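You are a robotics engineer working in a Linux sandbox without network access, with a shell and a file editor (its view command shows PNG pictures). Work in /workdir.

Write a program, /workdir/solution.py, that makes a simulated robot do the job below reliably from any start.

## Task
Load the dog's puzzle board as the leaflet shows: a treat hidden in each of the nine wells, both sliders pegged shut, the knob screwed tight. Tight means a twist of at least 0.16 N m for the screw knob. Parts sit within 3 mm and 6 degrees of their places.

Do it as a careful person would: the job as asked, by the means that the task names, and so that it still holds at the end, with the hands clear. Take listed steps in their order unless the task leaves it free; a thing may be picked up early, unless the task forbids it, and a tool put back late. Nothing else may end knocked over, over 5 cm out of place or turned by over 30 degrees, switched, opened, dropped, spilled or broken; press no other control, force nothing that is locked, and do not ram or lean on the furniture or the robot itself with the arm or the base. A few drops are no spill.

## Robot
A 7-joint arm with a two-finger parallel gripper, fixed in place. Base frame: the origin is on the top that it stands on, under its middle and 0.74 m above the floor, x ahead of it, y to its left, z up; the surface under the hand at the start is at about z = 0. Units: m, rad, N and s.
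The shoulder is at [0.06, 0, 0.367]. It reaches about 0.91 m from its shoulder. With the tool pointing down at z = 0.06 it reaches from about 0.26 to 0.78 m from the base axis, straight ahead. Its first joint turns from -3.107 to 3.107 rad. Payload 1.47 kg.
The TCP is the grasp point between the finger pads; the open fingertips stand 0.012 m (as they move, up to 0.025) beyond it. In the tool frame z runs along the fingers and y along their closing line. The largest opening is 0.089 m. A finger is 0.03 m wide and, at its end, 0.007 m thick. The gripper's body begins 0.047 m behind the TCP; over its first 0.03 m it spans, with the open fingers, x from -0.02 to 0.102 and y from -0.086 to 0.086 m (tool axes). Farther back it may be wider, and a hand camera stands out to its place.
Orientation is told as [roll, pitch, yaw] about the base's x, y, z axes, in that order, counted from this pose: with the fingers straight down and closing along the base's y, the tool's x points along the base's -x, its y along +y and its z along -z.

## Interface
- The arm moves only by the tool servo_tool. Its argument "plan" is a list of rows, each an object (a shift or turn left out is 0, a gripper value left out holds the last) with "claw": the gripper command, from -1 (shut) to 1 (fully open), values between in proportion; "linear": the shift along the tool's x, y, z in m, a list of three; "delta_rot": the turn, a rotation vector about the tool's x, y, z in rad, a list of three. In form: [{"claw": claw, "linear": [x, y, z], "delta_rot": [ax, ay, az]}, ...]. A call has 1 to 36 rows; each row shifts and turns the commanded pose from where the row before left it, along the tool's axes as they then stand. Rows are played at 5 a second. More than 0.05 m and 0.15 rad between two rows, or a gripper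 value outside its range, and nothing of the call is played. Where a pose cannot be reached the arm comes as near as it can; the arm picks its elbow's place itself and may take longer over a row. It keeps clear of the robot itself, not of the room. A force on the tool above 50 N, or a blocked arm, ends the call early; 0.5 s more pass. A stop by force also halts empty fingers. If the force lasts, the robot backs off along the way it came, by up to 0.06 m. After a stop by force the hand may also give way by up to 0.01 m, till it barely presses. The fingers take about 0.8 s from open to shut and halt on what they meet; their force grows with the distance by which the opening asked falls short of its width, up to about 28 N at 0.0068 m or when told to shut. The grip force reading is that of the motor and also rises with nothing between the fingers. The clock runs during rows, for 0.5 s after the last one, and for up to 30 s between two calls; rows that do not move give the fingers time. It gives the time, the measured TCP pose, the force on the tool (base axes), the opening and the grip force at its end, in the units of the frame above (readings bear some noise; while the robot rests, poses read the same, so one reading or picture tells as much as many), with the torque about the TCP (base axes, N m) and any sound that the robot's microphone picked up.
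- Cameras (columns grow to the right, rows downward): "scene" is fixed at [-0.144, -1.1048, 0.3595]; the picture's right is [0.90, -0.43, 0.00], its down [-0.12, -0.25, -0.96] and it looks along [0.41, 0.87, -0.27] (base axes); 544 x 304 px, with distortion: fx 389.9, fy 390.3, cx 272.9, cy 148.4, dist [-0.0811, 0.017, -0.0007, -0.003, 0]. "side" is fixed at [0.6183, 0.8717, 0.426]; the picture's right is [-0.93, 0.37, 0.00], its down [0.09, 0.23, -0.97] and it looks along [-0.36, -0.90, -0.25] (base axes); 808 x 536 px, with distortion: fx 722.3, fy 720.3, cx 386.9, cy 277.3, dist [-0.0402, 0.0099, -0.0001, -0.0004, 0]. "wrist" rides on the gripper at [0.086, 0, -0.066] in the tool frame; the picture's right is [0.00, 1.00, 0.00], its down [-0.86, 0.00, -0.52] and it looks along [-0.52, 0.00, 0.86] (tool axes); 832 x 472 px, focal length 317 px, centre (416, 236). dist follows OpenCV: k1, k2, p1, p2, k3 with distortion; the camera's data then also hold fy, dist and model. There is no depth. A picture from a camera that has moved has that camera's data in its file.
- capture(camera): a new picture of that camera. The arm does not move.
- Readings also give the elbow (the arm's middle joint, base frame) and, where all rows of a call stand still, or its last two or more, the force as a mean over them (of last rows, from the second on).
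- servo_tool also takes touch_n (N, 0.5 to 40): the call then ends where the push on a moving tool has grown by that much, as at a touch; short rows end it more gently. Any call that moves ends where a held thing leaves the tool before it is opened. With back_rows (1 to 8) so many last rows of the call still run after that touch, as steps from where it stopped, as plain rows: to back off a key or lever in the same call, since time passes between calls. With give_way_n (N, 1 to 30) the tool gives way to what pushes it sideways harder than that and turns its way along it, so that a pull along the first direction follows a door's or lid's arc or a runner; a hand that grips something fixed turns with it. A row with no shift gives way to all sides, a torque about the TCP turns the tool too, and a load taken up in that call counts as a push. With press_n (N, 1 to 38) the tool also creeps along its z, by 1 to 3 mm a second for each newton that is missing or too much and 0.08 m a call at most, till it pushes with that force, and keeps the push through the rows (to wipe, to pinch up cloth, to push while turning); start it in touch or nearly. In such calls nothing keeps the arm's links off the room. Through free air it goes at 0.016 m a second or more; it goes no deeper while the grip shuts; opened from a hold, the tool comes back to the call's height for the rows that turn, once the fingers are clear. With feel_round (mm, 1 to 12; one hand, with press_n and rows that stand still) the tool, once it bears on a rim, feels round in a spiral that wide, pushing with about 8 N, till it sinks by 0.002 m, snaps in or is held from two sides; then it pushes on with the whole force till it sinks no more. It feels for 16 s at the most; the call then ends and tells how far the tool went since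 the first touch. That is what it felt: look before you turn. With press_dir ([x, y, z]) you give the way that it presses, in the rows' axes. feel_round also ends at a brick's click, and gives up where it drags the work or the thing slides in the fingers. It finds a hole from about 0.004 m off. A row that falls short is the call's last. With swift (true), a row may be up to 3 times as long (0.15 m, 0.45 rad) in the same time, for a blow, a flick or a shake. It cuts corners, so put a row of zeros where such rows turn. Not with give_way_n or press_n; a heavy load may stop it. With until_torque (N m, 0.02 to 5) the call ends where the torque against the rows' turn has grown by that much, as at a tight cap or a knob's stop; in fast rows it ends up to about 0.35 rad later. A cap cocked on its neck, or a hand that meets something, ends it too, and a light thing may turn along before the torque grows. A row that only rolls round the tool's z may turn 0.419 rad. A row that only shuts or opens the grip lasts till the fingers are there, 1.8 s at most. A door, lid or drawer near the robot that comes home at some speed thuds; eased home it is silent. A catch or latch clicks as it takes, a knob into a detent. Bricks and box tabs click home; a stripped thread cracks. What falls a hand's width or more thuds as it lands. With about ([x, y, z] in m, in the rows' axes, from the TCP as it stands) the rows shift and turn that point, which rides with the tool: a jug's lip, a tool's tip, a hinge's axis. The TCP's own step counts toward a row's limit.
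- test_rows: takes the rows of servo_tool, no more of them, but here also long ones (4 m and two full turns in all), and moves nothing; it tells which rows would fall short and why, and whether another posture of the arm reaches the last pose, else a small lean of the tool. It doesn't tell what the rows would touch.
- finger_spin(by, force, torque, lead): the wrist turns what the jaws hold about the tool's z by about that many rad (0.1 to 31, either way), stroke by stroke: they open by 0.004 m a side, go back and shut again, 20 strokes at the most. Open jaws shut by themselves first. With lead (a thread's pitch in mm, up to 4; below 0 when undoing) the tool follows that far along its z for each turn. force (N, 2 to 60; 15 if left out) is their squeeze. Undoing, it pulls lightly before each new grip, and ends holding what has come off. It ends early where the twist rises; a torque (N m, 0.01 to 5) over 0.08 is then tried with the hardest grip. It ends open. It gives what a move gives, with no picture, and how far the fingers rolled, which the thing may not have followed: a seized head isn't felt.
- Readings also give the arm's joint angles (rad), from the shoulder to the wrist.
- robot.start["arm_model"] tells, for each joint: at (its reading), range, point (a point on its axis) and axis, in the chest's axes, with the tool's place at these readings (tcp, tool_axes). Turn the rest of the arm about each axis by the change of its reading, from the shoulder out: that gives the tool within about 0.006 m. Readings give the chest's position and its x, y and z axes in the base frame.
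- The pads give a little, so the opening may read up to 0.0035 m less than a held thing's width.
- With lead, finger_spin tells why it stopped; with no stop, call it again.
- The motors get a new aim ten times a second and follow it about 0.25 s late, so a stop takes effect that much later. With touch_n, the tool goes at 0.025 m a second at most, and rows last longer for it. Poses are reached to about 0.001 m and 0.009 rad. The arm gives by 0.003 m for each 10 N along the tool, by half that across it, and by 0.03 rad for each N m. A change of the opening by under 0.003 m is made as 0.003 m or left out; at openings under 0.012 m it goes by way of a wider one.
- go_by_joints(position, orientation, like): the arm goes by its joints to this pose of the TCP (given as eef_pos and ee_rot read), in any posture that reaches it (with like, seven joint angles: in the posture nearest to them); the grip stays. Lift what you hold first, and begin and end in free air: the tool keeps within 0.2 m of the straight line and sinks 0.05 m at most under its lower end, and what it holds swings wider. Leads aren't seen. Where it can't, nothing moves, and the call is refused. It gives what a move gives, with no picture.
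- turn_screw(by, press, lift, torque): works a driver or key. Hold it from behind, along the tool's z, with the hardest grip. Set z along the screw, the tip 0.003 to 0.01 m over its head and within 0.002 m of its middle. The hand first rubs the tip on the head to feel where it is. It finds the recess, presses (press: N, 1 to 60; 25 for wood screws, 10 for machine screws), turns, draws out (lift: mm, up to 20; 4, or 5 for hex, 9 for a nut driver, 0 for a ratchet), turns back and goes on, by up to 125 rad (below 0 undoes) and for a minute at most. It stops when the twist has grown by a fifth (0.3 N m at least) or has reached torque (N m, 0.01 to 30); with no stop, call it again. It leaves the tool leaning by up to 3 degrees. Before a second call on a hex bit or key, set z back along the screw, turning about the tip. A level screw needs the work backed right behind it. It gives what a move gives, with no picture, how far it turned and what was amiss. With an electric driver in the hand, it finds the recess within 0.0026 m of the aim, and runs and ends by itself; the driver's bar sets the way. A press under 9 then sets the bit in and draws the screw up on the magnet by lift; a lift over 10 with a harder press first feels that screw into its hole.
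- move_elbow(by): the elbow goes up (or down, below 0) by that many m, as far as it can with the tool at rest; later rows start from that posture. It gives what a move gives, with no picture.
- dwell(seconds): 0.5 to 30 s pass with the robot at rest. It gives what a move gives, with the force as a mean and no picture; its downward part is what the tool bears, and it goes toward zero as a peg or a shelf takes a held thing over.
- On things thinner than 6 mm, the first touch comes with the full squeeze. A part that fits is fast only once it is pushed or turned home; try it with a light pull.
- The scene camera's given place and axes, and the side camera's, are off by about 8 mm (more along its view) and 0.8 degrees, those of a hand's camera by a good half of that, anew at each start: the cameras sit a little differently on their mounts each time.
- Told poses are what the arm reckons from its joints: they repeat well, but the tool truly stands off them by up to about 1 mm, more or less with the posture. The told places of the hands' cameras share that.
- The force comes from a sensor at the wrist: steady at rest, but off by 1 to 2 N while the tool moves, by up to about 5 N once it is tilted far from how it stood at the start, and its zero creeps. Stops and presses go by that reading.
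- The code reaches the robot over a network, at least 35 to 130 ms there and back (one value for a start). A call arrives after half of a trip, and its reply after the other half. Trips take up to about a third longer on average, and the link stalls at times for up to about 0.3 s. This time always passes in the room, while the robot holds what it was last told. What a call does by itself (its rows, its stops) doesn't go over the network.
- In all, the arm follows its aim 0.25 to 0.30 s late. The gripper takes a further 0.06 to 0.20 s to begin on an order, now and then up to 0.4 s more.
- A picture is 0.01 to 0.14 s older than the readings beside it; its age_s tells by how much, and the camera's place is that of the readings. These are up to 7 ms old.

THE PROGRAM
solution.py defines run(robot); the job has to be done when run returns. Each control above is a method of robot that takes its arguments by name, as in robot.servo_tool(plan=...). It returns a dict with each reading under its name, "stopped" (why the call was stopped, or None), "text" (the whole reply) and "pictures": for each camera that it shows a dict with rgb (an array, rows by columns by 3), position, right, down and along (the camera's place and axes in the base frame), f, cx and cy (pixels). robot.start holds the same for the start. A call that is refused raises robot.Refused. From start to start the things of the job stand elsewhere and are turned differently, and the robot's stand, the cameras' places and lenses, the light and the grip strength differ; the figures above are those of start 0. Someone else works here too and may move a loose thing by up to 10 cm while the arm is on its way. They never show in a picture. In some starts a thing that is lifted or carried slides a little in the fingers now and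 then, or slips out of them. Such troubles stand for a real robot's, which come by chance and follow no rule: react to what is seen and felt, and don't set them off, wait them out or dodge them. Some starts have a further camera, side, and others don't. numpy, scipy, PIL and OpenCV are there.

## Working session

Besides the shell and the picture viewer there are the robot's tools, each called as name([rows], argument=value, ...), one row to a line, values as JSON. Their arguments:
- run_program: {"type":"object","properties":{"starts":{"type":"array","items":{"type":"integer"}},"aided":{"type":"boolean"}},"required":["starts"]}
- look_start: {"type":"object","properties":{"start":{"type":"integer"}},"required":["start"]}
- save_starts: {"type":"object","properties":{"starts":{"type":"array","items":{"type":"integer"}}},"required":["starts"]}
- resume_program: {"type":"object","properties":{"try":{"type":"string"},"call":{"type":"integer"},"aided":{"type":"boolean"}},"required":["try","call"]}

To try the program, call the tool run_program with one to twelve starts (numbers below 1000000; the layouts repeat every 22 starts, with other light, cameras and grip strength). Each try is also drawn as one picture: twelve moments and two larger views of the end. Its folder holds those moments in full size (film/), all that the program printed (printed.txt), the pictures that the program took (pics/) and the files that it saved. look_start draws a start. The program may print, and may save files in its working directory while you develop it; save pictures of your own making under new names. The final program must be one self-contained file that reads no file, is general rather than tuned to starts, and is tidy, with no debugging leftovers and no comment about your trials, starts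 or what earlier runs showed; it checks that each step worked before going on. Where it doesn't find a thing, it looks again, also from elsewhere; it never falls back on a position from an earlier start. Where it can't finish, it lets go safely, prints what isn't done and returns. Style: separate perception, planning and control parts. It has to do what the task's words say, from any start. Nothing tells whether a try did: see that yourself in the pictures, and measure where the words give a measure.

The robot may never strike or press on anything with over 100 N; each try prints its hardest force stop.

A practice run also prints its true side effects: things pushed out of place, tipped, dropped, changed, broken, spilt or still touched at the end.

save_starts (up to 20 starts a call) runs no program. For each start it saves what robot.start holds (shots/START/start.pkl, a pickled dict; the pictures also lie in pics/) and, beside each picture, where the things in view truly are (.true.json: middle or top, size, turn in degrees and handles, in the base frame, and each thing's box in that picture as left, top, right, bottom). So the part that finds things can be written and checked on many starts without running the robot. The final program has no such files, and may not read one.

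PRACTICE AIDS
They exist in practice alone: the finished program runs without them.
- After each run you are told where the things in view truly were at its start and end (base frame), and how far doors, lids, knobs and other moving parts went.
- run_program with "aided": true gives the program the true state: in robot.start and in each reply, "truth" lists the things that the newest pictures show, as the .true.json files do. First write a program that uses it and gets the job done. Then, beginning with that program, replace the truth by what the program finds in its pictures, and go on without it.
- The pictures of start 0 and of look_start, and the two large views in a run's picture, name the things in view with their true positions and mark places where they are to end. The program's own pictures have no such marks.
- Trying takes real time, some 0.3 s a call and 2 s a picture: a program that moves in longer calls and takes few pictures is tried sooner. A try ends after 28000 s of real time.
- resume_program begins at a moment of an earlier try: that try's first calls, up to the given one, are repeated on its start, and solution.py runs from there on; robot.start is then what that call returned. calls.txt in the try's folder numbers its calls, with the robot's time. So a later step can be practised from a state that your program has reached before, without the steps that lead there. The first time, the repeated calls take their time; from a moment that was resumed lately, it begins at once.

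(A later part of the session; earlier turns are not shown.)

```bash
cd /workdir && cat src/g_plan.py
```

```text
# =============================================================================
# Planning: reach, clearance, viewpoints and routes
# =============================================================================

MAX_SWIVEL = 2.5


def hand_pose(position, heading, lean=0.0, roll=0.0):
    """The tool pointing down with its camera toward heading; a lean above zero swings the fingers that way."""
    return shift(*position) @ turn(z=heading) @ turn(x=np.pi + roll) @ turn(y=lean)


def hand_angles(poses):
    """The heading, lean and roll of hand_pose."""
    return (np.arctan2(poses[..., 0, 1], -poses[..., 1, 1]), np.arctan2(poses[..., 2, 0], -poses[..., 2, 2]),
            -np.arcsin(np.clip(poses[..., 2, 1], -1, 1)))


def polar(positions):
    """Distance and direction from the arm's first axis."""
    dx, dy = positions[..., 0] - SHOULDER[0], positions[..., 1] - SHOULDER[1]
    return np.hypot(dx, dy), np.arctan2(dy, dx)


def from_polar(radius, azimuth, z):
    return np.array([SHOULDER[0] + radius * np.cos(azimuth), SHOULDER[1] + radius * np.sin(azimuth), z])


def swivel(poses):
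    """How far the last joint is turned from the middle of its range, where the camera looks toward the robot."""
    return wrap(hand_angles(poses)[0] - polar(poses[..., :3, 3])[1])


def raised(pose, by):
    return shift(z=by) @ pose


def arm_chain(poses):
    """The wrist's two points and the elbow for each tool pose, with the elbow up."""
    axis = poses[:, :3, 2]
    flange = poses[:, :3, 3] - 0.2467 * axis
    outward = unit((flange - SHOULDER) * (1, 1, 0))
    wrist = flange - 0.076 * unit(outward - axis * (outward * axis).sum(1, keepdims=True))
    span = np.linalg.norm(wrist - SHOULDER, axis=1, keepdims=True)
    along = np.clip((0.298 ** 2 - 0.351 ** 2 + span ** 2) / (2 * span), -0.298, 0.298)
    toward = unit(wrist - SHOULDER)
    elbow = SHOULDER + toward * along + np.cross(toward, np.cross(UP, outward)) * np.sqrt(0.298 ** 2 - along ** 2)
    return flange, wrist, elbow


def reach_strain(poses):
    """0 where the arm stands easily, rising to 1 where it is about fully folded or stretched."""
    span = np.linalg.norm(arm_chain(poses)[1] - SHOULDER, axis=1)
    return np.maximum(0, np.maximum((0.150 - span) / 0.047, (span - 0.612) / 0.032))


def hand_balls(opening):
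    """The hand as balls (x, y, z, radius) in the tool frame; the fingers' corners are bare points."""
    inner, tip = opening / 2, tip_reach(opening)
    balls = [(0.09, 0, -0.074, 0.025), (0.06, 0, -0.105, 0.014), (-0.043, 0, -0.105, 0.029),
             (0, 0, -0.068, 0.025), (0, 0, -0.15, 0.047), (0, 0, -0.2, 0.05)]
    for s in (-1, 1):
        for x in np.linspace(-0.015, 0.015, 5):
            balls += [(x, s * (inner + y), tip - z, 0) for y, z in ((0, 0), (0.007, 0), (0.0105, 0.014), (0.0105, 0.026))]
        balls += [(x, s * (inner + 0.011), tip - 0.044, 0.013) for x in (-0.008, 0.008)]
        balls += [(0, s * (inner + 0.028), tip - 0.074, 0.018), (0, s * 0.035, -0.068, 0.025),
                  (0, s * 0.022, -0.105, 0.04)]
    return np.array(balls, float)


def clearances(poses, balls, obstacles):
    """For each obstacle and tool pose, the gap to the nearest part of the hand, its load or the forearm."""
    flange, wrist, elbow = arm_chain(poses)
    links = np.stack([flange, wrist] + [wrist + (elbow - wrist) * s for s in (0.2, 0.4, 0.6, 0.8, 1)], axis=1)
    hand = balls[:, :3] @ poses[:, :3, :3].transpose(0, 2, 1) + poses[:, None, :3, 3]
    gaps = []
    for obstacle in obstacles:
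        nearest = (obstacle.distance(hand) - balls[:, 3]).min(1)
        if obstacle.top > 0.15 and obstacle is not ROBOT_COLUMN:
            nearest = np.minimum(nearest, obstacle.distance(links).min(1) - 0.06)
        gaps.append(nearest)
    return np.array(gaps)


def near(obstacles, poses, within=0.2):
    """Leaves out the low obstacles that are far from all these tool poses."""
    return [o for o in obstacles if o.top > 0.09 or o.distance(poses[:, :3, 3]).min() < within]


def pose_cost(poses, balls, obstacles, least_gap):
    """How awkward each tool pose is; infinite where it is out of reach or too near to something."""
    gaps = clearances(poses, balls, near(obstacles, poses))
    strain = reach_strain(poses)
    turned = np.abs(swivel(poses))
    sideways = np.abs((np.cross(unit((poses[:, :3, 3] - SHOULDER) * (1, 1, 0)), poses[:, :3, 2]))[:, 2])
    cost = 3 * np.exp(-np.maximum(gaps, 0) / 0.004).max(0) + 2 * strain + 0.15 * turned ** 2 + 6 * sideways ** 2
    return np.where((gaps.min(0) > least_gap) & (strain < 1) & (turned < MAX_SWIVEL), cost, np.inf)


def viewpoints(target, distance, balls, obstacles, wish):
    """Tool poses whose camera is aimed at the target, the best first. wish adds a cost to each pose."""
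    poses, costs = [], []
    for heading, lean in itertools.product(HEADINGS, (-0.3, -0.15, 0.0, 0.2, 0.4, 0.55)):
        pose = hand_pose((0, 0, 0), heading, lean)
        pose = shift(*(target - apply(pose @ CAMERA_MOUNT, (0, 0, distance)))) @ pose
        poses.append(pose)
        costs.append(1.0 * (0.3 - lean) ** 2 + wish(pose))
    costs = costs + pose_cost(np.array(poses), balls, obstacles, 0.02)
    return [poses[i] for i in np.argsort(costs) if np.isfinite(costs[i])]


def straight(start, goal, step=0.04, spin=0.12):
    """Poses along a straight line, one for each row, with a gentle start and stop."""
    way, change = goal[:3, 3] - start[:3, 3], rotvec(inverse(start) @ goal)
    return [shift(*(way * s)) @ start @ turn(*(change * s)) for s in shares(max(norm(way) / step, norm(change) / spin))]


def shares(rows):
    count = max(1, int(np.ceil(rows)))
    if rows < 0.4:
        return np.ones(1)
    return np.r_[(np.arange(count) + 0.5) / count, 1.0]


def sweep(start, goal, bow, timing):
    """Poses from start to goal. bow 0 is a straight line, 1 an arc about the robot, more a wider one."""
    (r0, a0), (r1, a1) = polar(start[:3, 3]), polar(goal[:3, 3])
    first, last = (np.r_[swivel(p), hand_angles(p)[1:]] for p in (start, goal))

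    def at(s):
        line = start[:3, 3] + (goal[:3, 3] - start[:3, 3]) * s
        arc = from_polar(r0 + (r1 - r0) * s + 0.3 * max(bow - 1, 0) * s * (1 - s), a0 + (a1 - a0) * s, line[2])
        position = arc if bow else line
        turned, lean, roll = first + (last - first) * np.clip((s - timing[0]) / (timing[1] - timing[0]), 0, 1)
        return hand_pose(position, polar(position)[1] + turned, lean, roll)

    fine = np.linspace(0, 1, 17)
    probes = [at(s) for s in fine]
    steps = [inverse(a) @ b for a, b in zip(probes, probes[1:])]
    effort = np.r_[0, np.cumsum([max(norm(d[:3, 3]) / 0.042, norm(rotvec(d)) / 0.13, 1e-6) for d in steps])]
    return [at(s) for s in np.interp(shares(effort[-1]) * effort[-1], effort, fine)]


def routes(start, goal, balls, obstacles):
    """Clear ways between two tool poses as lists of row poses, low and short ones first."""
    ends = np.array([start, goal])
    margin = np.minimum(0.014, clearances(ends, balls, obstacles).min(1) - 0.0015)
    strain = max(0.3, reach_strain(ends).max() + 0.1)
    low, high = sorted((start[2, 3], goal[2, 3]))
    heights = [low] + [h for h in high + np.array([0, 0.02, 0.04, 0.07, 0.11, 0.17, 0.25]) if h < max(high + 0.01, 0.46)]
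    for allowed, height in itertools.product((strain, 1.0), heights):
        a, b = (raised(p, max(0, height - p[2, 3])) for p in ends)
        for bow, timing in itertools.product((0, 1, 2), ((0, 1), (0, 0.4), (0.6, 1))):
            way = (straight(start, a) if height > start[2, 3] else []) + sweep(a, b, bow, timing)
            way += straight(b, goal) if height > goal[2, 3] else []
            poses = np.array([start] + way)
            poses = np.concatenate([poses, (poses[1:] + poses[:-1]) / 2])
            if reach_strain(poses).max() <= allowed and (clearances(poses, balls, obstacles).min(1) > margin).all():
                yield way


# =============================================================================
# Planning: grips
# =============================================================================

LEANS = (0.0, -0.15, 0.15, -0.3, 0.3, -0.45, 0.45, -0.55, 0.6)
LEAN_LIMITS = (-0.53, 1.05)
JAW_PLAY = 0.014
HOVER = 0.045


@dataclass(eq=False)
class Grip:
    """How to take a thing: the tool's pose on it, its width there, and the way back from there."""
    thing: Thing
    pose: np.ndarray
    width: float
    back: np.ndarray
    cost: float

    def tool(self, off=0.0):
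        return shift(*(self.back * off)) @ self.thing.pose @ self.pose


def grip_pose(kind, lean):
    """The tool's pose in the frame of a part that it holds, with the camera toward x; None if too little is held."""
    tips = max(kind.tips, kind.lowest_tip + 0.015 * abs(np.sin(lean)))
    middle = (tips + kind.height) / 2
    if kind.height - tips < 0.005:
        return None
    return hand_pose((0, 0, middle), 0, lean) @ shift(z=(middle - tips) / np.cos(lean))


def grip_headings(kind):
    """For each width of a part, the indices into HEADINGS that close on it, with how far askew they are."""
    if len(kind.widths) == 1:
        return [(kind.widths[0], [(step, 0) for step in range(24)])]
    askew = (0, -1, 1) if kind is TREAT else (0,)
    return [(width, [((step + a) % 24, a) for step in (first, first + 12) for a in askew])
            for first, width in zip((0, 6), kind.widths) if width]


def squared(kind, grip):
    """A grip as it is once the closing jaws have turned the part square to them."""
    return grip if len(kind.widths) == 1 else turn(z=-wrap(np.arctan2(grip[1, 1], grip[0, 1]), np.pi / 2)) @ grip


def load_balls(kind, held):
    """A held part as points in the tool's frame."""
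    points = []
    for body in kind.bodies:
        xs, ys = (np.linspace(-h, h, int(h / 0.005) + 2) for h in (body.half_x, body.half_y))
        grid = cuboid(xs, ys, (body.bottom, body.top))
        if body.corner:
            grid[:, :2] *= np.minimum(1, body.corner / (np.linalg.norm(grid[:, :2], axis=1, keepdims=True) + 1e-9))
        points.append(apply(held, grid))
    return np.pad(np.vstack(points), ((0, 0), (0, 1)))


def release_height(seat, board, grip, width):
    """How low a part can be brought before the fingers would touch the board."""
    tool = board @ seat.entry(seat.floor) @ grip
    lifts = np.arange(0, 0.045, 0.0005)
    gaps = clearances(np.array([raised(tool, z) for z in lifts]), hand_balls(width + 0.008),
                      [body.at(board) for body in [BOARD_SLAB] + RAILS]).min(0)
    return seat.floor + lifts[np.argmax(gaps > 0.0014)]


def taking_costs(poses, width, obstacles):
    """For each tool pose the cost of gripping there, and the way back: straight up, else along the tool."""
    balls = hand_balls(width + JAW_PLAY)
    there = pose_cost(poses, balls, obstacles, 0.001)
    if not np.isfinite(there).any():
        return there, np.tile(UP, (len(poses), 1))
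    upward = np.maximum(there, pose_cost(raised(poses, HOVER), balls, obstacles, 0.004))
    axial = np.maximum(there, pose_cost(poses @ shift(z=-HOVER), balls, obstacles, 0.004)) + 0.5
    return np.minimum(upward, axial), np.where((upward <= axial)[:, None], UP, -poses[:, :3, 2])


def giving_costs(seat, board, grip, width, obstacles):
    """The cost of bringing a part into its seat, for each of HEADINGS as the part's turn there."""
    grips = np.array([turn(z=heading) @ grip for heading in HEADINGS])
    balls, z = hand_balls(width + 0.008), seat.floor
    if seat.kind is TREAT:
        z = RAIL_TOP + 0.002 - apply(grip, balls[:, :3])[:, 2].min()
    places = [shift(seat.x, seat.y + dy, z) for dy in {0.0, seat.slide}]
    costs = np.max([pose_cost(raised(board @ place @ grips, up), balls, obstacles, least_gap)
                    for place in places for up, least_gap in ((0, 0.001), (HOVER, 0.004))], axis=0)
    return costs + (3 * grips[:, 1, 1] ** 2 if seat.slide else 0)


def grips_for(thing, seat, board, obstacles):
    """The grips that bring a thing to its seat without a new one, the best first."""
    kind, found = thing.kind, []
    for lean in LEANS[:1] if kind is KNOB else LEANS:
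        tips = grip_pose(kind, lean)
        for width, headings in grip_headings(kind) if tips is not None else ():
            grip = tips @ shift(z=-tip_reach(width))
            poses = np.array([turn(z=HEADINGS[step]) @ grip for step, _ in headings])
            taking, backs = taking_costs(thing.pose @ poses, width, obstacles)
            if np.isfinite(taking).any():
                giving = giving_costs(seat, board, grip, width, obstacles)
                for (step, askew), pose, cost, back in zip(headings, poses, taking, backs):
                    cost += min(giving[(step + more) % 24] for more in seat.turns())
                    found.append(Grip(thing, pose, width, back, cost + 2.5 * abs(lean) + 5 * width + 3 * abs(askew)))
    return sorted((grip for grip in found if np.isfinite(grip.cost)), key=lambda grip: grip.cost)


def best_turn(seat, board, held, width, obstacles):
    """The turn of a held part in its seat that suits the arm best, or None."""
    costs = giving_costs(seat, board, inverse(held), width, obstacles)
    best = min(seat.turns(), key=lambda step: costs[step])
    return HEADINGS[best] if np.isfinite(costs[best]) else None


def standing_lean(kind, lean):
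    """For a part held at this lean: the tool's lean that stands it upright, else on its side, and a cost."""
    options = [(np.inf, 0.0)]
    for rest, slack in ((0, kind.steady), (np.pi / 2, 0.3), (-np.pi / 2, 0.3)):
        wanted = wrap(lean - rest)
        possible = float(np.clip(wanted, *LEAN_LIMITS))
        if abs(wanted - possible) <= slack:
            options.append((7 * abs(rest) + 4 * abs(wanted - possible) + abs(possible), possible))
    return min(options)[::-1]


def standing_pose(kind, held):
    """The tool's pose, camera toward x, that sets a held part down at the origin."""
    tool = hand_pose((0, 0, 0), 0, standing_lean(kind, hand_angles(inverse(held))[1])[0])
    corners = apply(tool @ held, kind.corners)
    return shift(*-corners[:, :2].mean(0), -corners[:, 2].min()) @ tool


def regrips_for(thing, obstacles):
    """Grips on a thing that lies anyhow or in a corner, to set it down elsewhere and more upright; the best first."""
    kind, found = thing.kind, []
    leans, pads = HEADINGS - np.pi, list(itertools.product((0, -0.005, 0.005, -0.01, 0.01), (0.009, 0.005, 0.0025)))
    choices = list(itertools.product(leans, kind.pinches, pads))
    prices = np.array([standing_lean(kind, lean)[1] + 20 * abs(u) + 100 * abs(x) + 0.004 / depth - 60 * z * (kind is BLOCK)
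                       * np.cos(lean) + 150 * (z - 0.009) * (kind is TREAT) for lean, (u, z), (x, depth) in choices])
    for width, headings in grip_headings(kind):
        grips = np.array([hand_pose((u, 0, z), 0, lean) @ shift(x, 0, depth - tip_reach(width)) for lean, (u, z), (x, depth) in choices])
        corners = grips @ [[-0.015, 0.015], [0, 0], [tip_reach(width)] * 2, [1, 1]]
        usable = np.isfinite(prices) & (corners[:, 2].min(1) > (kind.bodies[0].top + 0.001 if len(kind.bodies) > 1 else -1))
        for step, askew in headings:
            poses = turn(z=HEADINGS[step]) @ grips
            _, lean, roll = hand_angles(thing.pose @ poses)
            keep = usable & (np.abs(roll) < 0.6) & (lean > LEAN_LIMITS[0] - 0.1) & (lean < LEAN_LIMITS[1] + 0.1)
            if keep.any():
                costs, backs = taking_costs(thing.pose @ poses[keep], width, obstacles)
                costs += (prices + np.abs(lean) + 4 * np.abs(roll))[keep] + 3 * abs(askew)
                found += [Grip(thing, *grip) for grip in zip(poses[keep], itertools.repeat(width), backs, costs)]

    def can_stand(grip):
        tool = standing_pose(kind, inverse(grip.pose))
        return clearances(tool[None], hand_balls(grip.width + 0.01), [TABLE]).min() > 0.001

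    ranked = sorted((grip for grip in found if np.isfinite(grip.cost)), key=lambda grip: grip.cost)
    return list(itertools.islice(filter(can_stand, ranked), 40))


def resting_places(points, tool, current, balls, obstacles):
    """Tool poses that set a part down on one of these points, the easiest first. tool does so at the origin."""
    poses = np.array([flat_pose(*point, polar(point)[1] + more) @ tool for point in points for more in (0, -0.7, 0.7)])
    radius, azimuth = polar(poses[:, :3, 3])
    costs = (pose_cost(raised(poses, 0.02), balls, obstacles, 0.012) + np.linalg.norm(poses[:, :3, 3] - current[:3, 3], axis=1)
             + 4 * np.abs(radius - 0.43 - 0.12 * tool[0, 2]) + np.maximum(0, np.abs(azimuth) - 1.8))
    return [poses[i] for i in np.argsort(costs) if np.isfinite(costs[i])]
```

View /workdir/runs/016_start2/film.png

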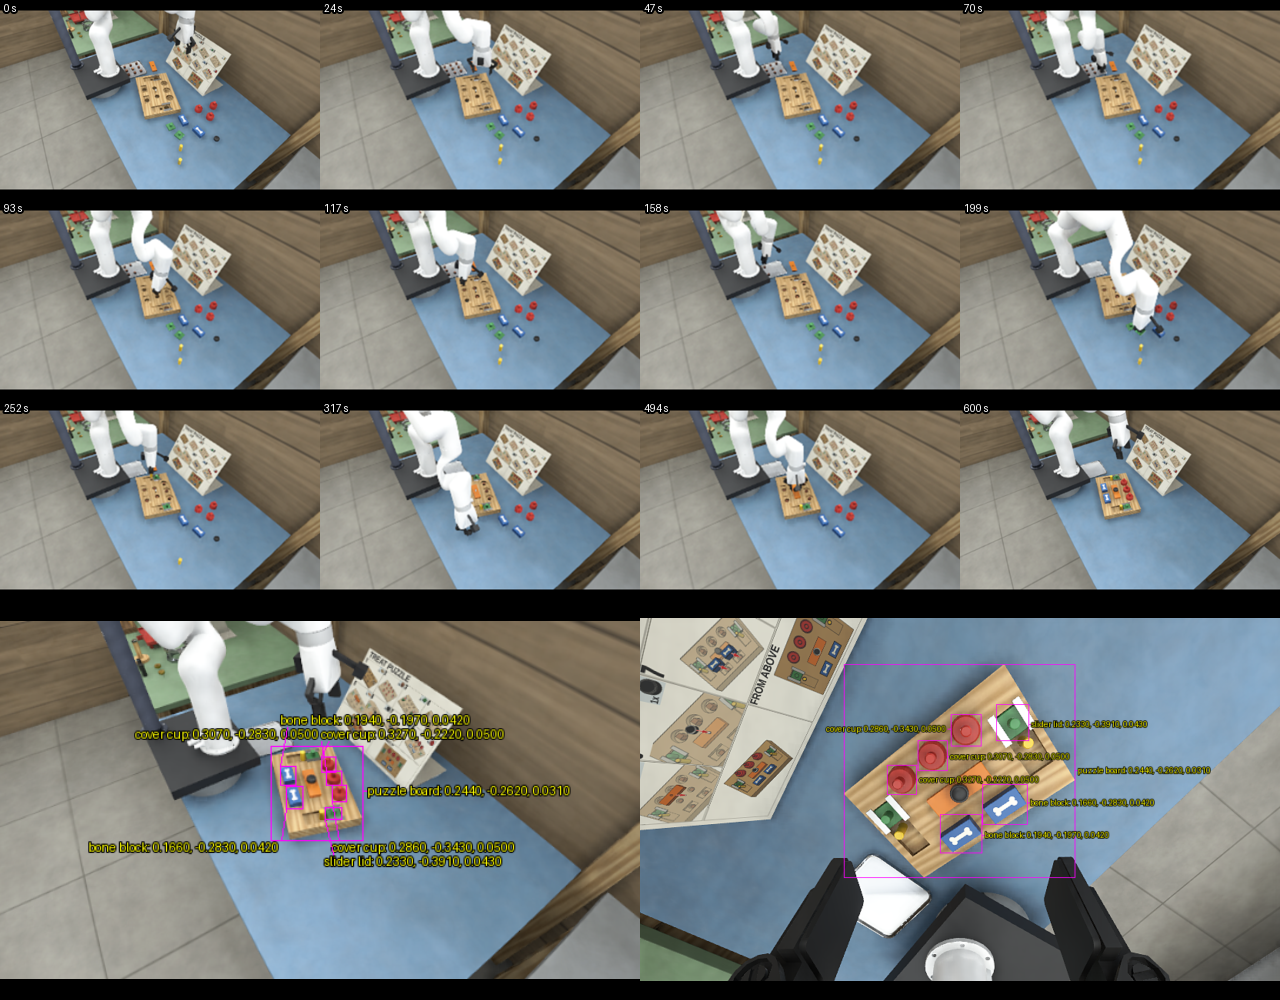

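```bash
cd /workdir && grep -E '^(26[89]|27[0-9]) ' runs/016_start2/trace.txt | cut -c1-520; echo; grep -E '^(238|239|240|241) ' runs/016_start4/trace.txt | cut -c1-700; grep -c move_elbow runs/016_start*/trace.txt; cat tools/lib.py | head -50; cat tools/pic.py
```

```text
268 servo_tool {'plan': 2} -> clock: 333.5 | eef_pos: [0.2402, -0.261, 0.0958] | ee_rot: [0.003, 0.002, 2.29] | contact_force: [-0.1, 0.2, -0.1] | wrist_torque: [-0.02, -0.03, -0.01] | opening: 0.0288 | grip_force: 28.1 | joint angles: [-0.717, 0.093, -0.229, 2.794, 0.073, 0.257, -0.162]
269 servo_tool {'plan': 6, 'touch_n': 6} -> clock: 335.4 | eef_pos: [0.2402, -0.2604, 0.0877] | ee_rot: [0.003, -0.007, 2.29] | contact_force: [1.7, -0.6, -3.4] | wrist_torque: [-0.06, 0.09, -0.02] | opening: 0.0288 | grip_force: 28.2 | joint angles: [-0.723, 0.131, -0.215, 2.784, 0.105, 0.237, -0.185] | stopped in row 6: the force on the tool changed by as much as was asked; the commanded pose now lies on the row's line, as far along as the tool got
270 servo_tool {'plan': 15, 'press_n': 4} -> clock: 339.0 | eef_pos: [0.2414, -0.2611, 0.0873] | ee_rot: [0.003, 0.002, 0.29] | contact_force: [0.9, -0.1, 2.6] | wrist_torque: [-0.05, -0.06, 0.02] | opening: 0.0288 | grip_force: 28.2 | joint angles: [-0.342, 0.161, -0.543, 2.773, 0.342, 0.248, 1.642]
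271 servo_tool {'plan': 6, 'touch_n': 4} -> clock: 340.0 | eef_pos: [0.2413, -0.2611, 0.0873] | ee_rot: [0.003, 0.002, 0.29] | contact_force: [0.4, -0.1, 0.6] | wrist_torque: [0.0, 0.01, -0.01] | opening: 0.0288 | grip_force: 27.9 | joint angles: [-0.34, 0.161, -0.543, 2.773, 0.342, 0.248, 1.642] | stopped in row 2: the force on the tool changed by as much as was asked; the commanded pose now lies on the row's line, as far along as the tool got
272 servo_tool {'plan': 1, 'claw': -0.08} -> clock: 341.1 | eef_pos: [0.2402, -0.2605, 0.0874] | ee_rot: [0.003, 0.002, 0.29] | contact_force: [0.3, -0.1, -0.2] | mean force: [0.47, -0.13, -0.17] | wrist_torque: [0.02, 0.01, 0.0] | opening: 0.0412 | grip_force: 0.1 | joint angles: [-0.34, 0.157, -0.545, 2.777, 0.34, 0.246, 1.642]
273 servo_tool {'plan': 15} -> clock: 344.7 | eef_pos: [0.2407, -0.2609, 0.0869] | ee_rot: [0.002, -0.009, 2.295] | contact_force: [-0.2, 0.0, 0.0] | wrist_torque: [0.01, -0.05, -0.01] | opening: 0.0412 | grip_force: 0.1 | joint angles: [-0.684, 0.138, -0.248, 2.779, 0.129, 0.239, -0.208]
274 finger_spin {'by': 12.0, 'force': 20, 'torque': 0.22, 'lead': 1.25} -> clock: 385.6 | eef_pos: [0.2402, -0.2614, 0.0865] | ee_rot: [0.01, 0.007, -0.288] | contact_force: [-0.1, 0.3, -0.5] | mean force: [-0.03, 0.09, -0.34] | wrist_torque: [-0.02, -0.04, -0.01] | opening: 0.0445 | grip_force: 0.0 | joint angles: [-0.087, 0.209, -0.759, 2.751, 0.546, 0.29, 2.063] | fingers rolled: 12.008 | strokes: 5
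275 finger_spin {'by': 12.0, 'force': 20, 'torque': 0.22, 'lead': 1.25} -> clock: 436.1 | eef_pos: [0.2404, -0.2617, 0.0856] | ee_rot: [0.011, -0.002, 0.276] | contact_force: [0.6, -0.2, 0.1] | mean force: [0.49, -0.23, 0.08] | wrist_torque: [0.04, 0.06, 0.0] | opening: 0.0445 | grip_force: 0.0 | joint angles: [-0.141, 0.204, -0.71, 2.756, 0.529, 0.276, 1.511] | fingers rolled: 12.008 | strokes: 5
276 finger_spin {'by': 12.0, 'force': 20, 'torque': 0.22, 'lead': 1.25} -> clock: 494.1 | eef_pos: [0.2403, -0.2618, 0.0853] | ee_rot: [0.009, -0.012, 1.117] | contact_force: [0.1, 0.2, 0.1] | mean force: [0.28, 0.14, 0.19] | wrist_torque: [-0.03, -0.01, -0.01] | opening: 0.044 | grip_force: 0.0 | joint angles: [-0.291, 0.182, -0.585, 2.759, 0.422, 0.265, 0.747] | fingers rolled: 11.345 | strokes: 7 | stopped: the twist at the wrist rose to the torque asked for
277 servo_tool {'plan': 1, 'claw': -1.0} -> clock: 495.3 | eef_pos: [0.2403, -0.2618, 0.0853] | ee_rot: [0.009, -0.012, 1.117] | contact_force: [0.2, 0.0, 0.3] | mean force: [0.07, -0.04, 0.21] | wrist_torque: [0.01, 0.02, -0.01] | opening: 0.0291 | grip_force: 27.4 | joint angles: [-0.291, 0.182, -0.585, 2.759, 0.421, 0.267, 0.747]
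278 servo_tool {'plan': 20, 'until_torque': 0.22} -> clock: 496.3 | eef_pos: [0.2404, -0.2616, 0.0853] | ee_rot: [0.009, -0.012, 1.101] | contact_force: [0.6, 0.7, 0.7] | wrist_torque: [-0.01, 0.03, -0.23] | opening: 0.0288 | grip_force: 27.8 | joint angles: [-0.288, 0.182, -0.588, 2.759, 0.422, 0.267, 0.761] | stopped in row 3: the torque grew by the amount asked; the commanded pose is now the measured one
279 servo_tool {'plan': 1, 'claw': -0.07} -> clock: 497.3 | eef_pos: [0.2404, -0.2616, 0.0852] | ee_rot: [0.009, -0.012, 1.11] | contact_force: [0.5, -0.1, 0.2] | mean force: [0.36, 0.17, 0.04] | wrist_torque: [0.0, 0.06, -0.01] | opening: 0.0412 | grip_force: 0.1 | joint angles: [-0.29, 0.182, -0.586, 2.759, 0.422, 0.267, 0.752]

238 servo_tool {'plan': 3} -> clock: 314.9 | eef_pos: [0.2497, -0.1896, 0.0898] | ee_rot: [-0.003, 0.007, 2.702] | contact_force: [-0.2, -0.1, 0.0] | wrist_torque: [0.01, -0.03, 0.01] | opening: 0.0156 | grip_force: 27.6 | joint angles: [-0.175, 0.007, -0.599, 2.957, 0.063, 0.173, -0.396]
239 servo_tool {'plan': 11, 'touch_n': 6} -> clock: 316.4 | eef_pos: [0.2494, -0.1902, 0.0857] | ee_rot: [-0.005, 0.007, 2.702] | contact_force: [-0.2, -0.1, 0.1] | wrist_torque: [0.01, -0.03, 0.01] | opening: 0.0156 | grip_force: 28.1 | joint angles: [-0.169, 0.038, -0.572, 2.953, 0.178, 0.154, -0.476] | stopped in row 5: the force on the tool changed by as much as was asked; the commanded pose now lies on the row's line, as far along as the tool got
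240 servo_tool {'plan': 3, 'press_n': 8, 'feel_round': 3.0} -> clock: 332.1 | eef_pos: [0.2496, -0.1892, 0.0646] | ee_rot: [0.009, 0.044, 2.704] | contact_force: [0.3, -0.8, -0.2] | mean force: [-1.07, -0.17, 8.3] | wrist_torque: [-0.01, -0.08, 0.01] | opening: 0.0156 | grip_force: 27.8 | joint angles: [-0.52, 0.173, -0.059, 2.916, 0.785, 0.012, -0.925] | the tool went since the first touch: [-0.0001, 0.001, -0.0062] | stopped in row 3: it sank and bears again, or is held from two sides; the commanded pose is now the measured one
241 servo_tool {'plan': 1, 'claw': -0.42} -> clock: 333.1 | eef_pos: [0.2493, -0.1894, 0.065] | ee_rot: [0.007, 0.045, 2.704] | contact_force: [-1.0, -1.0, 2.5] | mean force: [-0.57, -0.61, 1.73] | wrist_torque: [0.04, -0.08, 0.0] | opening: 0.0257 | grip_force: 0.0 | joint angles: [-0.518, 0.169, -0.063, 2.916, 0.784, 0.014, -0.925]
runs/016_start2/trace.txt:1
runs/016_start4/trace.txt:2
import glob,pickle,json,sys,time
for f in sorted(glob.glob('/workdir/src/*.py')): exec(compile(open(f).read(),f,'exec'))
np.set_printoptions(suppress=True,linewidth=200)
def save(name,im): cv2.imwrite(name,np.ascontiguousarray(im[:,:,::-1]))
def tile(ims,cols):
    ims=list(ims)
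    while len(ims)%cols: ims.append(ims[0]*0)
    return np.vstack([np.hstack(ims[i:i+cols]) for i in range(0,len(ims),cols)])
def zoom(view,box,k,pts=(),cols=((0,255,0),(255,0,255),(0,0,255))):
    x0,y0=int(box[0]),int(box[1]);x1,y1=x0+int(round(box[2]-box[0])),y0+int(round(box[3]-box[1]))
    pad=cv2.copyMakeBorder(view.rgb,300,300,300,300,cv2.BORDER_CONSTANT)
    im=cv2.resize(pad[y0+300:y1+300,x0+300:x1+300],None,fx=k,fy=k,interpolation=cv2.INTER_CUBIC)
    for P,c in zip(pts,cols):
        for u in P: cv2.circle(im,tuple(int(round(a)) for a in np.clip((u-(x0,y0)+.5)*k-.5,-9999,9999)),1,c,-1)
    return im
def load(run,idx=None,fix='own'):
    L=pickle.load(open(run+'/views.pkl','rb'));out=[]
    last=L[-1]['fix']
    for i,d in enumerate(L):
        if idx is not None and i not in idx: out.append(None);continue
        T=d['told'];v=View(dict(rgb=cv2.imdecode(d['jpg'],1),right=T[:3,0],down=T[:3,1],along=T[:3,2],position=T[:3,3],f=d['focal'][0],cx=416.,cy=236.),d['opening'],cal(d['fix'] if fix=='own' else last))
        v.info=d;out.append(v)
    return out
def cal(f): return None if f is None else Calibration(*f) if isinstance(f,tuple) else Calibration(f,np.ones(3))
def scene_of(d):
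    s=Scene();s.board,s.leaflet,s.table=d['board'],d['leaflet'],d['table']
    s.wall=None if d['wall'] is None else Prism(d['wall'],3.0,0.5,0.0,2.0)
    s.filled=[SEATS[i] for i in d['filled']];s.loose=[Thing(KINDS[k],p,None,*m) for k,p,*m in d['loose']]
    s.overviews=[View(dict(rgb=r,right=T[:3,0],down=T[:3,1],along=T[:3,2],position=T[:3,3],f=f[0],cx=416.,cy=236.),o,cal(d['fix'])) for r,T,f,o in d['over']]
    return s
# pic.py run cols scale idx[:x0,y0,x1,y1] ...
exec(open('/workdir/tools/lib.py').read())
run,cols,k=sys.argv[1],int(sys.argv[2]),float(sys.argv[3])
A=[a.split(':') for a in sys.argv[4:]];V=load(run,[int(a[0]) for a in A]);ims=[];box=(0,0,832,472)
for a in A:
    if len(a)>1: box=eval(a[1])
    z=zoom(V[int(a[0])],box,k).copy();cv2.putText(z,a[0],(3,18),0,.6,(255,0,0),2);ims.append(z)
save('/tmp/a.png',tile(ims,cols))
```

```bash
cd /workdir && cat src/e_parts.py
```

```text
# =============================================================================
# Perception: the loose parts
# =============================================================================

def colour_of(view, kind):
    """The pixels that have this kind's colour, with the holes in their patches filled."""
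    if kind not in view.masks:
        table = view.tinted((190, 235), (0.13, 0.42))
        hue, sat, val = ([np.median(c[table]) for c in (view.hue, view.sat, view.val)] if table.sum() > 3000
                         else (211, 0.29, np.percentile(view.val, 60)))
        if kind is BLOCK:
            mask = view.tinted((205, 240), (0.3, 1)) & ((view.sat - sat) / 0.13 + (view.hue - hue) / 8 > 1.2)
        elif kind is KNOB:
            mask = (view.sat < 0.15) & (view.val < 0.85 * val) | (view.sat < 0.4) & (view.val < 0.36 * val)
            mask &= ~view.fingers
        elif kind is TREAT:
            mask = view.tinted((5, 25), (0.3, 0.66), 50) | view.tinted((3, 25), (0.42, 0.78), 18) & (view.val <= 50)
        else:
            mask = view.tinted(*{CUP: ((-14, 9), (0.48, 1)), BAR: ((16, 29.5), (0.54, 1), 70),
                                 PEG: ((37.5, 64), (0.42, 1), 45), SLIDER: ((95, 165), (0.2, 1), 25)}[kind])
        contours, _ = cv2.findContours(grown(grown(mask, -1), 1).astype(np.uint8), cv2.RETR_EXTERNAL, cv2.CHAIN_APPROX_SIMPLE)
        view.masks[kind] = cv2.drawContours(np.zeros(view.shape, np.uint8), contours, -1, 1, cv2.FILLED) > 0
    return view.masks[kind]


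def part_edges(view, kind, pose, reach, hidden):
    """Looks for the step from the part's colour to its surroundings along its outline and its bore."""
    points, normals = view.outline(kind.at(pose))
    rim = np.zeros(len(points), bool)
    if kind.bore:
        circle = apply(pose, ring(kind.bore, kind.height if pose[2, 2] > 0 else 0.0, 48))
        along = view.project(np.roll(circle, -1, 0)) - view.project(np.roll(circle, 1, 0))
        inward = unit(np.c_[along[:, 1], -along[:, 0]])
        inward *= np.sign(((view.project(circle).mean(0) - view.project(circle)) * inward).sum(1))[:, None]
        points, normals, rim = np.vstack([points, circle]), np.vstack([normals, inward]), np.r_[rim, np.ones(48, bool)]
    pixels = view.project(points)
    seen = view.inside(pixels, reach + 2) & ~view.lookup(hidden, pixels) & ~view.lookup(hidden, pixels + 2 * normals)
    points, pixels, normals, rim = points[seen], pixels[seen], normals[seen], rim[seen]
    offsets = np.arange(-reach - 2.5, reach + 2.6, 0.5)
    colours = np.stack([view.profiles(view.smooth[..., c], pixels, normals, offsets) for c in range(3)])
    step = np.linalg.norm(colours[..., 2:-6] - colours[..., 6:-2], axis=0)
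    member = view.profiles(colour_of(view, kind).astype(np.float32), pixels, normals, offsets)
    leaves = (member[:, :-8] - member[:, 8:] > 0.3) | rim[:, None]
    offset, strength = peak(step, offsets[4:-4], np.where(leaves, 1.0, 0.3 if reach <= 2 else 0.0))
    good = strength > 10
    return Edges(view, apply(inverse(pose), points[good]), (pixels + normals * offset[:, None])[good], normals[good],
                 int(seen.sum()))


def fit_part(sights, kind, pose, frame, spread, reaches):
    """A part's pose moved onto its edges, and the share of its visible outline that agrees.

    sights are (view, hidden pixels) pairs; spread tells how far the part may shift along and turn about frame's axes.
    """
    local, total = inverse(frame) @ pose, np.zeros(6)
    for reach in reaches:
        found = [part_edges(view, kind, frame @ motion(total) @ local, reach, hidden) for view, hidden in sights]
        count = sum(len(edges.points) for edges in found)
        if count < 8:
            return pose, 0.0
        noise = max(1, reach / 2) * max(1, np.sqrt(count / 40))
        total = robust_fit(lambda x: np.concatenate([e.residuals(frame @ motion(x) @ local) for e in found]) / noise,
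                           total, max(0.6, reach / 3) / noise, spread, 3)
    pose = frame @ motion(total) @ local
    return pose, sum(edges.support(pose, 1.3) for edges in found) / sum(edges.sought for edges in found)


def fit_resting(view, kind, pose, hidden):
    return fit_part([(view, hidden)], kind, pose, shift(*pose[:3, 3]), (0.02, 0.02, 1e-6, 1e-6, 1e-6, 0.3), (6, 3, 2))


def fit_held(view, kind, held):
    """A held part's pose in the tool's frame from where it was last, or None if it isn't seen there."""
    frame = view.tool @ shift(z=tip_reach(view.opening) - 0.006)
    pose, sights = view.tool @ held, [(view, view.fingers)]
    firm, agreement = fit_part(sights, kind, pose, frame, (0.001, 0.0006, 0.0004, 0.002, 0.004, 0.03), (6, 3, 2))
    if agreement < 0.5 or norm((firm - pose)[:3, 3]) > 0.0022:
        slid, better = fit_part(sights, kind, pose, frame, (0.002, 0.0006, 0.005, 0.005, 0.1, 0.1), (20, 12, 6, 3, 2))
        print('   slid?', round(agreement, 2), round(better, 2))  #DBG
        if better > agreement - 0.05:
            firm, agreement = slid, better
    print('   held', kind.name, round(agreement, 2), view.tool[:3, :3].T @ (firm - pose)[:3, 3] * 1e3, np.degrees(rotvec(inverse(pose) @ firm)))  #DBG
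    return inverse(view.tool) @ firm if agreement > 0.5 else None


def coverage(view, kind, pose, hidden):
    """How much of a part at this pose would be in sight, and how much of that has its colour."""
    stencil, low = view.stencil(kind.at(pose))
    shown = crop((~hidden).astype(np.uint8), low, stencil.shape[::-1]) & stencil
    coloured = grown(crop(colour_of(view, kind).astype(np.uint8), low, stencil.shape[::-1]), 1) & shown
    return shown.sum() / stencil.sum(), coloured.sum() / max(shown.sum(), 1)


def match_part(view, kind, evidence, pixel, floor):
    """The upright pose near a pixel whose silhouette gathers the most evidence."""
    def put(rest, pixel):
        middle = apply(rest, (0, 0, kind.height / 2))
        return shift(*(view.on_plane(pixel, floor + middle[2]) - middle)) @ rest

    def slide(rest, pixel, share):
        stencil, low = view.stencil(kind.at(put(rest, pixel)))
        size = np.array(stencil.shape[::-1])
        play = np.ceil(size * share).astype(int) + 2
        scores = cv2.matchTemplate(crop(evidence, low - play, size + 2 * play), stencil.astype(np.float32), cv2.TM_CCORR)
        pull = np.hypot(*np.meshgrid(*(np.arange(-p, p + 1) for p in play)))
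        _, score, _, at = cv2.minMaxLoc(scores - 0.3 * pull)
        return score, rest, pixel + at - play

    yaws = np.arange(0, kind.period, np.pi / 20) if kind.period else [0.0]
    _, rest, pixel = max((slide(turn(z=yaw), pixel, 0.6) for yaw in yaws), key=lambda match: match[0])
    return put(rest, slide(rest, pixel, 0.15)[2])


def other_colours(view, kind):
    """The pixels of bright parts of other kinds, which may stand in front of one of this kind."""
    others = [colour_of(view, other) for other in (CUP, BLOCK, SLIDER, PEG) if other is not kind]
    return np.any(others, axis=0) & ~colour_of(view, kind)


def find_parts(view, kind, hidden, floor_at):
    """Poses of the upright parts of a kind in a view. floor_at(pixel, kind) gives the height of what is under one."""
    left, found = colour_of(view, kind) & ~hidden, []
    hidden = hidden | other_colours(view, kind)
    evidence = np.where(left, 1.0, np.where(hidden, -0.05, -1.0)).astype(np.float32)
    count, labels, stats, _ = cv2.connectedComponentsWithStats(left.astype(np.uint8))
    for label in 1 + np.flatnonzero(stats[1:, cv2.CC_STAT_AREA] > 30):
        patch = labels == label
        for _ in range(3):
            depth = cv2.distanceTransform(patch.astype(np.uint8), cv2.DIST_L2, 3)
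            pixel = np.array(cv2.minMaxLoc(depth)[3], float)
            floor = floor_at(pixel, kind)
            area = view.stencil(kind.at(shift(*view.on_plane(pixel, floor))))[0].sum()
            if not 0.25 * area < patch.sum() < 4 * area:
                break
            pose, agreement = fit_resting(view, kind, match_part(view, kind, evidence, pixel, floor), hidden)
            shown, coloured = coverage(view, kind, pose, hidden)
            covered = view.silhouette(kind.at(pose), 2)
            if shown > 0.55 and coloured > 0.62 and agreement > 0.6 and all(gap(pose, p) > 0.014 for p in found):
                found.append(pose)
                evidence[covered] = -0.05
            patch = grown(grown(patch & ~covered, -2), 2)
            if not patch.any():
                break
    return found


def holds_treat(view, board, seat, hidden):
    """Whether a treat is seen down in its well, with nothing of it out on the rim."""
    def within(radius, low, high):
        return view.silhouette([apply(board @ shift(seat.x, seat.y), lathe((radius, low), (radius, high)))])

    top = seat.floor + TREAT.height
    well = within(WELL_RADIUS, seat.rim, max(seat.rim, top)) & within(WELL_RADIUS, seat.floor, top)
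    treat = colour_of(view, TREAT) & ~hidden
    inside, outside = (treat & well).sum(), (treat & within(0.026, seat.rim, seat.rim + 0.016) & ~grown(well, 2)).sum()
    face = within(TREAT.widths[0] / 2, top, top).sum()
    print('   well', round(inside / max(face, 1), 2), round(outside / max(face, 1), 2))  #DBG
    return inside > 0.5 * face > 0 and outside < 0.12 * inside


def holds_part(view, board, seat, hidden):
    """Whether a part is seen in its seat, by what stands out of the board."""
    sunk = min(seat.rim, BOARD_TOP) - seat.floor
    hulls = [np.c_[hull[:, :2], np.maximum(hull[:, 2], min(sunk, hull[:, 2].max()))] for hull in seat.kind.hulls]
    home, shown = board @ seat.home(), replace(seat.kind, hulls=hulls)
    view.masks[shown] = colour_of(view, seat.kind)
    pose, agreement = fit_part([(view, hidden)], shown, home, home, (0.003, 0.003, 1e-6, 1e-6, 1e-6, 0.1), (6, 3, 2))
    in_sight, coloured = coverage(view, shown, pose, hidden)
    turned = abs(yaw_of(inverse(home) @ pose)) if seat.keyed else 0.0
    print('   seat', seat.name, np.round([agreement, in_sight, coloured, gap(pose, home) * 1e3, np.degrees(turned)], 2))  #DBG
    return agreement > 0.5 and in_sight > 0.4 and coloured > 0.7 and gap(pose, home) < 0.0026 and turned < 0.09


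# =============================================================================
# Perception: parts that lie anyhow
# =============================================================================

def patches(view, kind, hidden, floor_at):
    """The patches of a kind's colour that are of about a part's size, each with about where that part would be."""
    mask = grown(grown(colour_of(view, kind) & ~hidden, -2), 2)
    count, labels, stats, middles = cv2.connectedComponentsWithStats(mask.astype(np.uint8))
    for label in range(1, count):
        place = view.on_plane(middles[label], floor_at(middles[label], kind) + 0.01)
        area = view.stencil(kind.at(shift(*place)))[0].sum()
        if 0.25 * area < stats[label, cv2.CC_STAT_AREA] < 3.5 * area and norm(place - view.eye) < 0.7:
            yield labels == label, place


def triangulate(views, masks):
    """The point nearest to the rays through the masks' middles."""
    rays = [unit(view.on_plane(np.argwhere(mask).mean(0)[::-1], 0) - view.eye) for view, mask in zip(views, masks)]
    across = [np.eye(3) - np.outer(ray, ray) for ray in rays]
    return np.linalg.lstsq(np.vstack(across), np.concatenate([a @ view.eye for a, view in zip(across, views)]), rcond=None)[0]


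def orientations(kind):
    """Turns that come within some 15 degrees of every way in which a part may lie."""
    spins = np.arange(0, kind.period, np.pi / 8) if kind.period else [0.0]
    for tilt in np.radians(np.arange(0, 91 if kind in (TREAT, PEG, BAR, BLOCK) else 181, 22.5)):
        for heading in np.linspace(0, 2 * np.pi, 1 + int(15 * np.sin(tilt)), endpoint=False):
            for spin in spins:
                yield turn(z=heading) @ turn(y=tilt) @ turn(z=spin - heading)


def most_upright(kind, pose, views):
    """Of the poses that look alike, the one to reckon with; a round part gets its y axis level."""
    middle = shift(z=kind.height / 2)
    flips = [np.eye(4)] + [turn(x=np.pi)] * (kind in (TREAT, PEG, BAR, BLOCK))
    flips += [turn(*axis) for axis in np.pi / 2 * np.vstack([np.eye(3)[:2], -np.eye(3)[:2]])] * (kind is TREAT)
    pose = max((pose @ middle @ flip @ inverse(middle) for flip in flips),
               key=lambda p: p[2, 2] * 0.01 + (sum(bone_shown(view, p) for view in views) if kind is BLOCK else 0))
    return pose if kind.period else pose @ turn(z=np.arctan2(pose[2, 1], pose[2, 0]))


def bone_shown(view, pose):
    """Above zero where a block's top shows its white bone, below where it is plain, 0 where it faces away."""
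    shaft = apply(pose, np.linspace((-0.015, 0, BLOCK.height), (0.015, 0, BLOCK.height), 9))
    pixels = view.project(shaft)
    if unit(view.eye - shaft[4]) @ pose[:3, 2] < 0.25:
        return 0.0
    seen = view.inside(pixels) & ~view.lookup(view.fingers, pixels)
    return float((seen * np.where(view.lookup(view.sat, pixels) < 0.25, 1, -1)).mean())


def fit_stray(kind, sights, masks, ground):
    """The pose of a part that lies anyhow on these obstacles, from its patches in several views, or None."""
    views = [view for view, _ in sights]
    centre, middle = triangulate(views, masks), shift(z=-kind.height * (0.35 if kind in (SLIDER, CUP) else 0.5))
    evidence = [np.where(mask, 1.0, np.where(hidden, -0.05, -1.0)).astype(np.float32) for mask, (_, hidden) in zip(masks, sights)]

    def overlap(pose):
        stencils = [view.stencil(kind.at(pose)) for view in views]
        return sum((crop(e, low, stencil.shape[::-1]) * stencil).sum() for e, (stencil, low) in zip(evidence, stencils))

    def refine(pose):
        pose, agreement = fit_part(sights, kind, pose, shift(*centre), (0.01,) * 3 + (0.3,) * 3, (14, 10, 6, 3, 2))
        pose = most_upright(kind, pose, views)
        share = overlap(pose) / sum(mask.sum() for mask in masks)
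        return pose, agreement, share

    def score(fit):
        pose, agreement, share = fit
        clear = min(o.distance(apply(pose, kind.corners)).min() for o in ground)
        return agreement + share - 100 * max(0, -clear - 0.002) - 30 * np.clip(clear - 0.002, 0, 0.005)

    trials = sorted((shift(*centre) @ rest @ middle for rest in orientations(kind)), key=overlap, reverse=True)
    fits = [refine(pose) for pose in trials[:14]]
    if kind is KNOB:
        knurl = shift(z=KNOB.pinches[0][1])
        fits += [refine(pose @ knurl @ turn(x=np.pi) @ inverse(knurl)) for pose, _, _ in fits[:4]]
    pose, agreement, share = best = max(fits, key=score)
    print('   stray', kind.name, pose[:3, 3], 'tilt', round(np.degrees(tilt_of(pose))), np.round([agreement, share, score(best)], 2))  #DBG
    if agreement < 0.45 or share < 0.5:
        return None
    return levelled(pose, pose[2, 3]) if tilt_of(pose) < 0.06 else pose
```

```bash
cd /workdir && python3 tools/pic.py 016_start4 2 0.8 55 56 57 58 && echo ok
```

```text
Traceback (most recent call last):
  File "/workdir/tools/pic.py", line 4, in <module>
    A=[a.split(':') for a in sys.argv[4:]];V=load(run,[int(a[0]) for a in A]);ims=[];box=(0,0,832,472)
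                                             ~~~~^^^^^^^^^^^^^^^^^^^^^^^^^^^^
  File "<string>", line 17, in load
FileNotFoundError: [Errno 2] No such file or directory: '016_start4/views.pkl'
```

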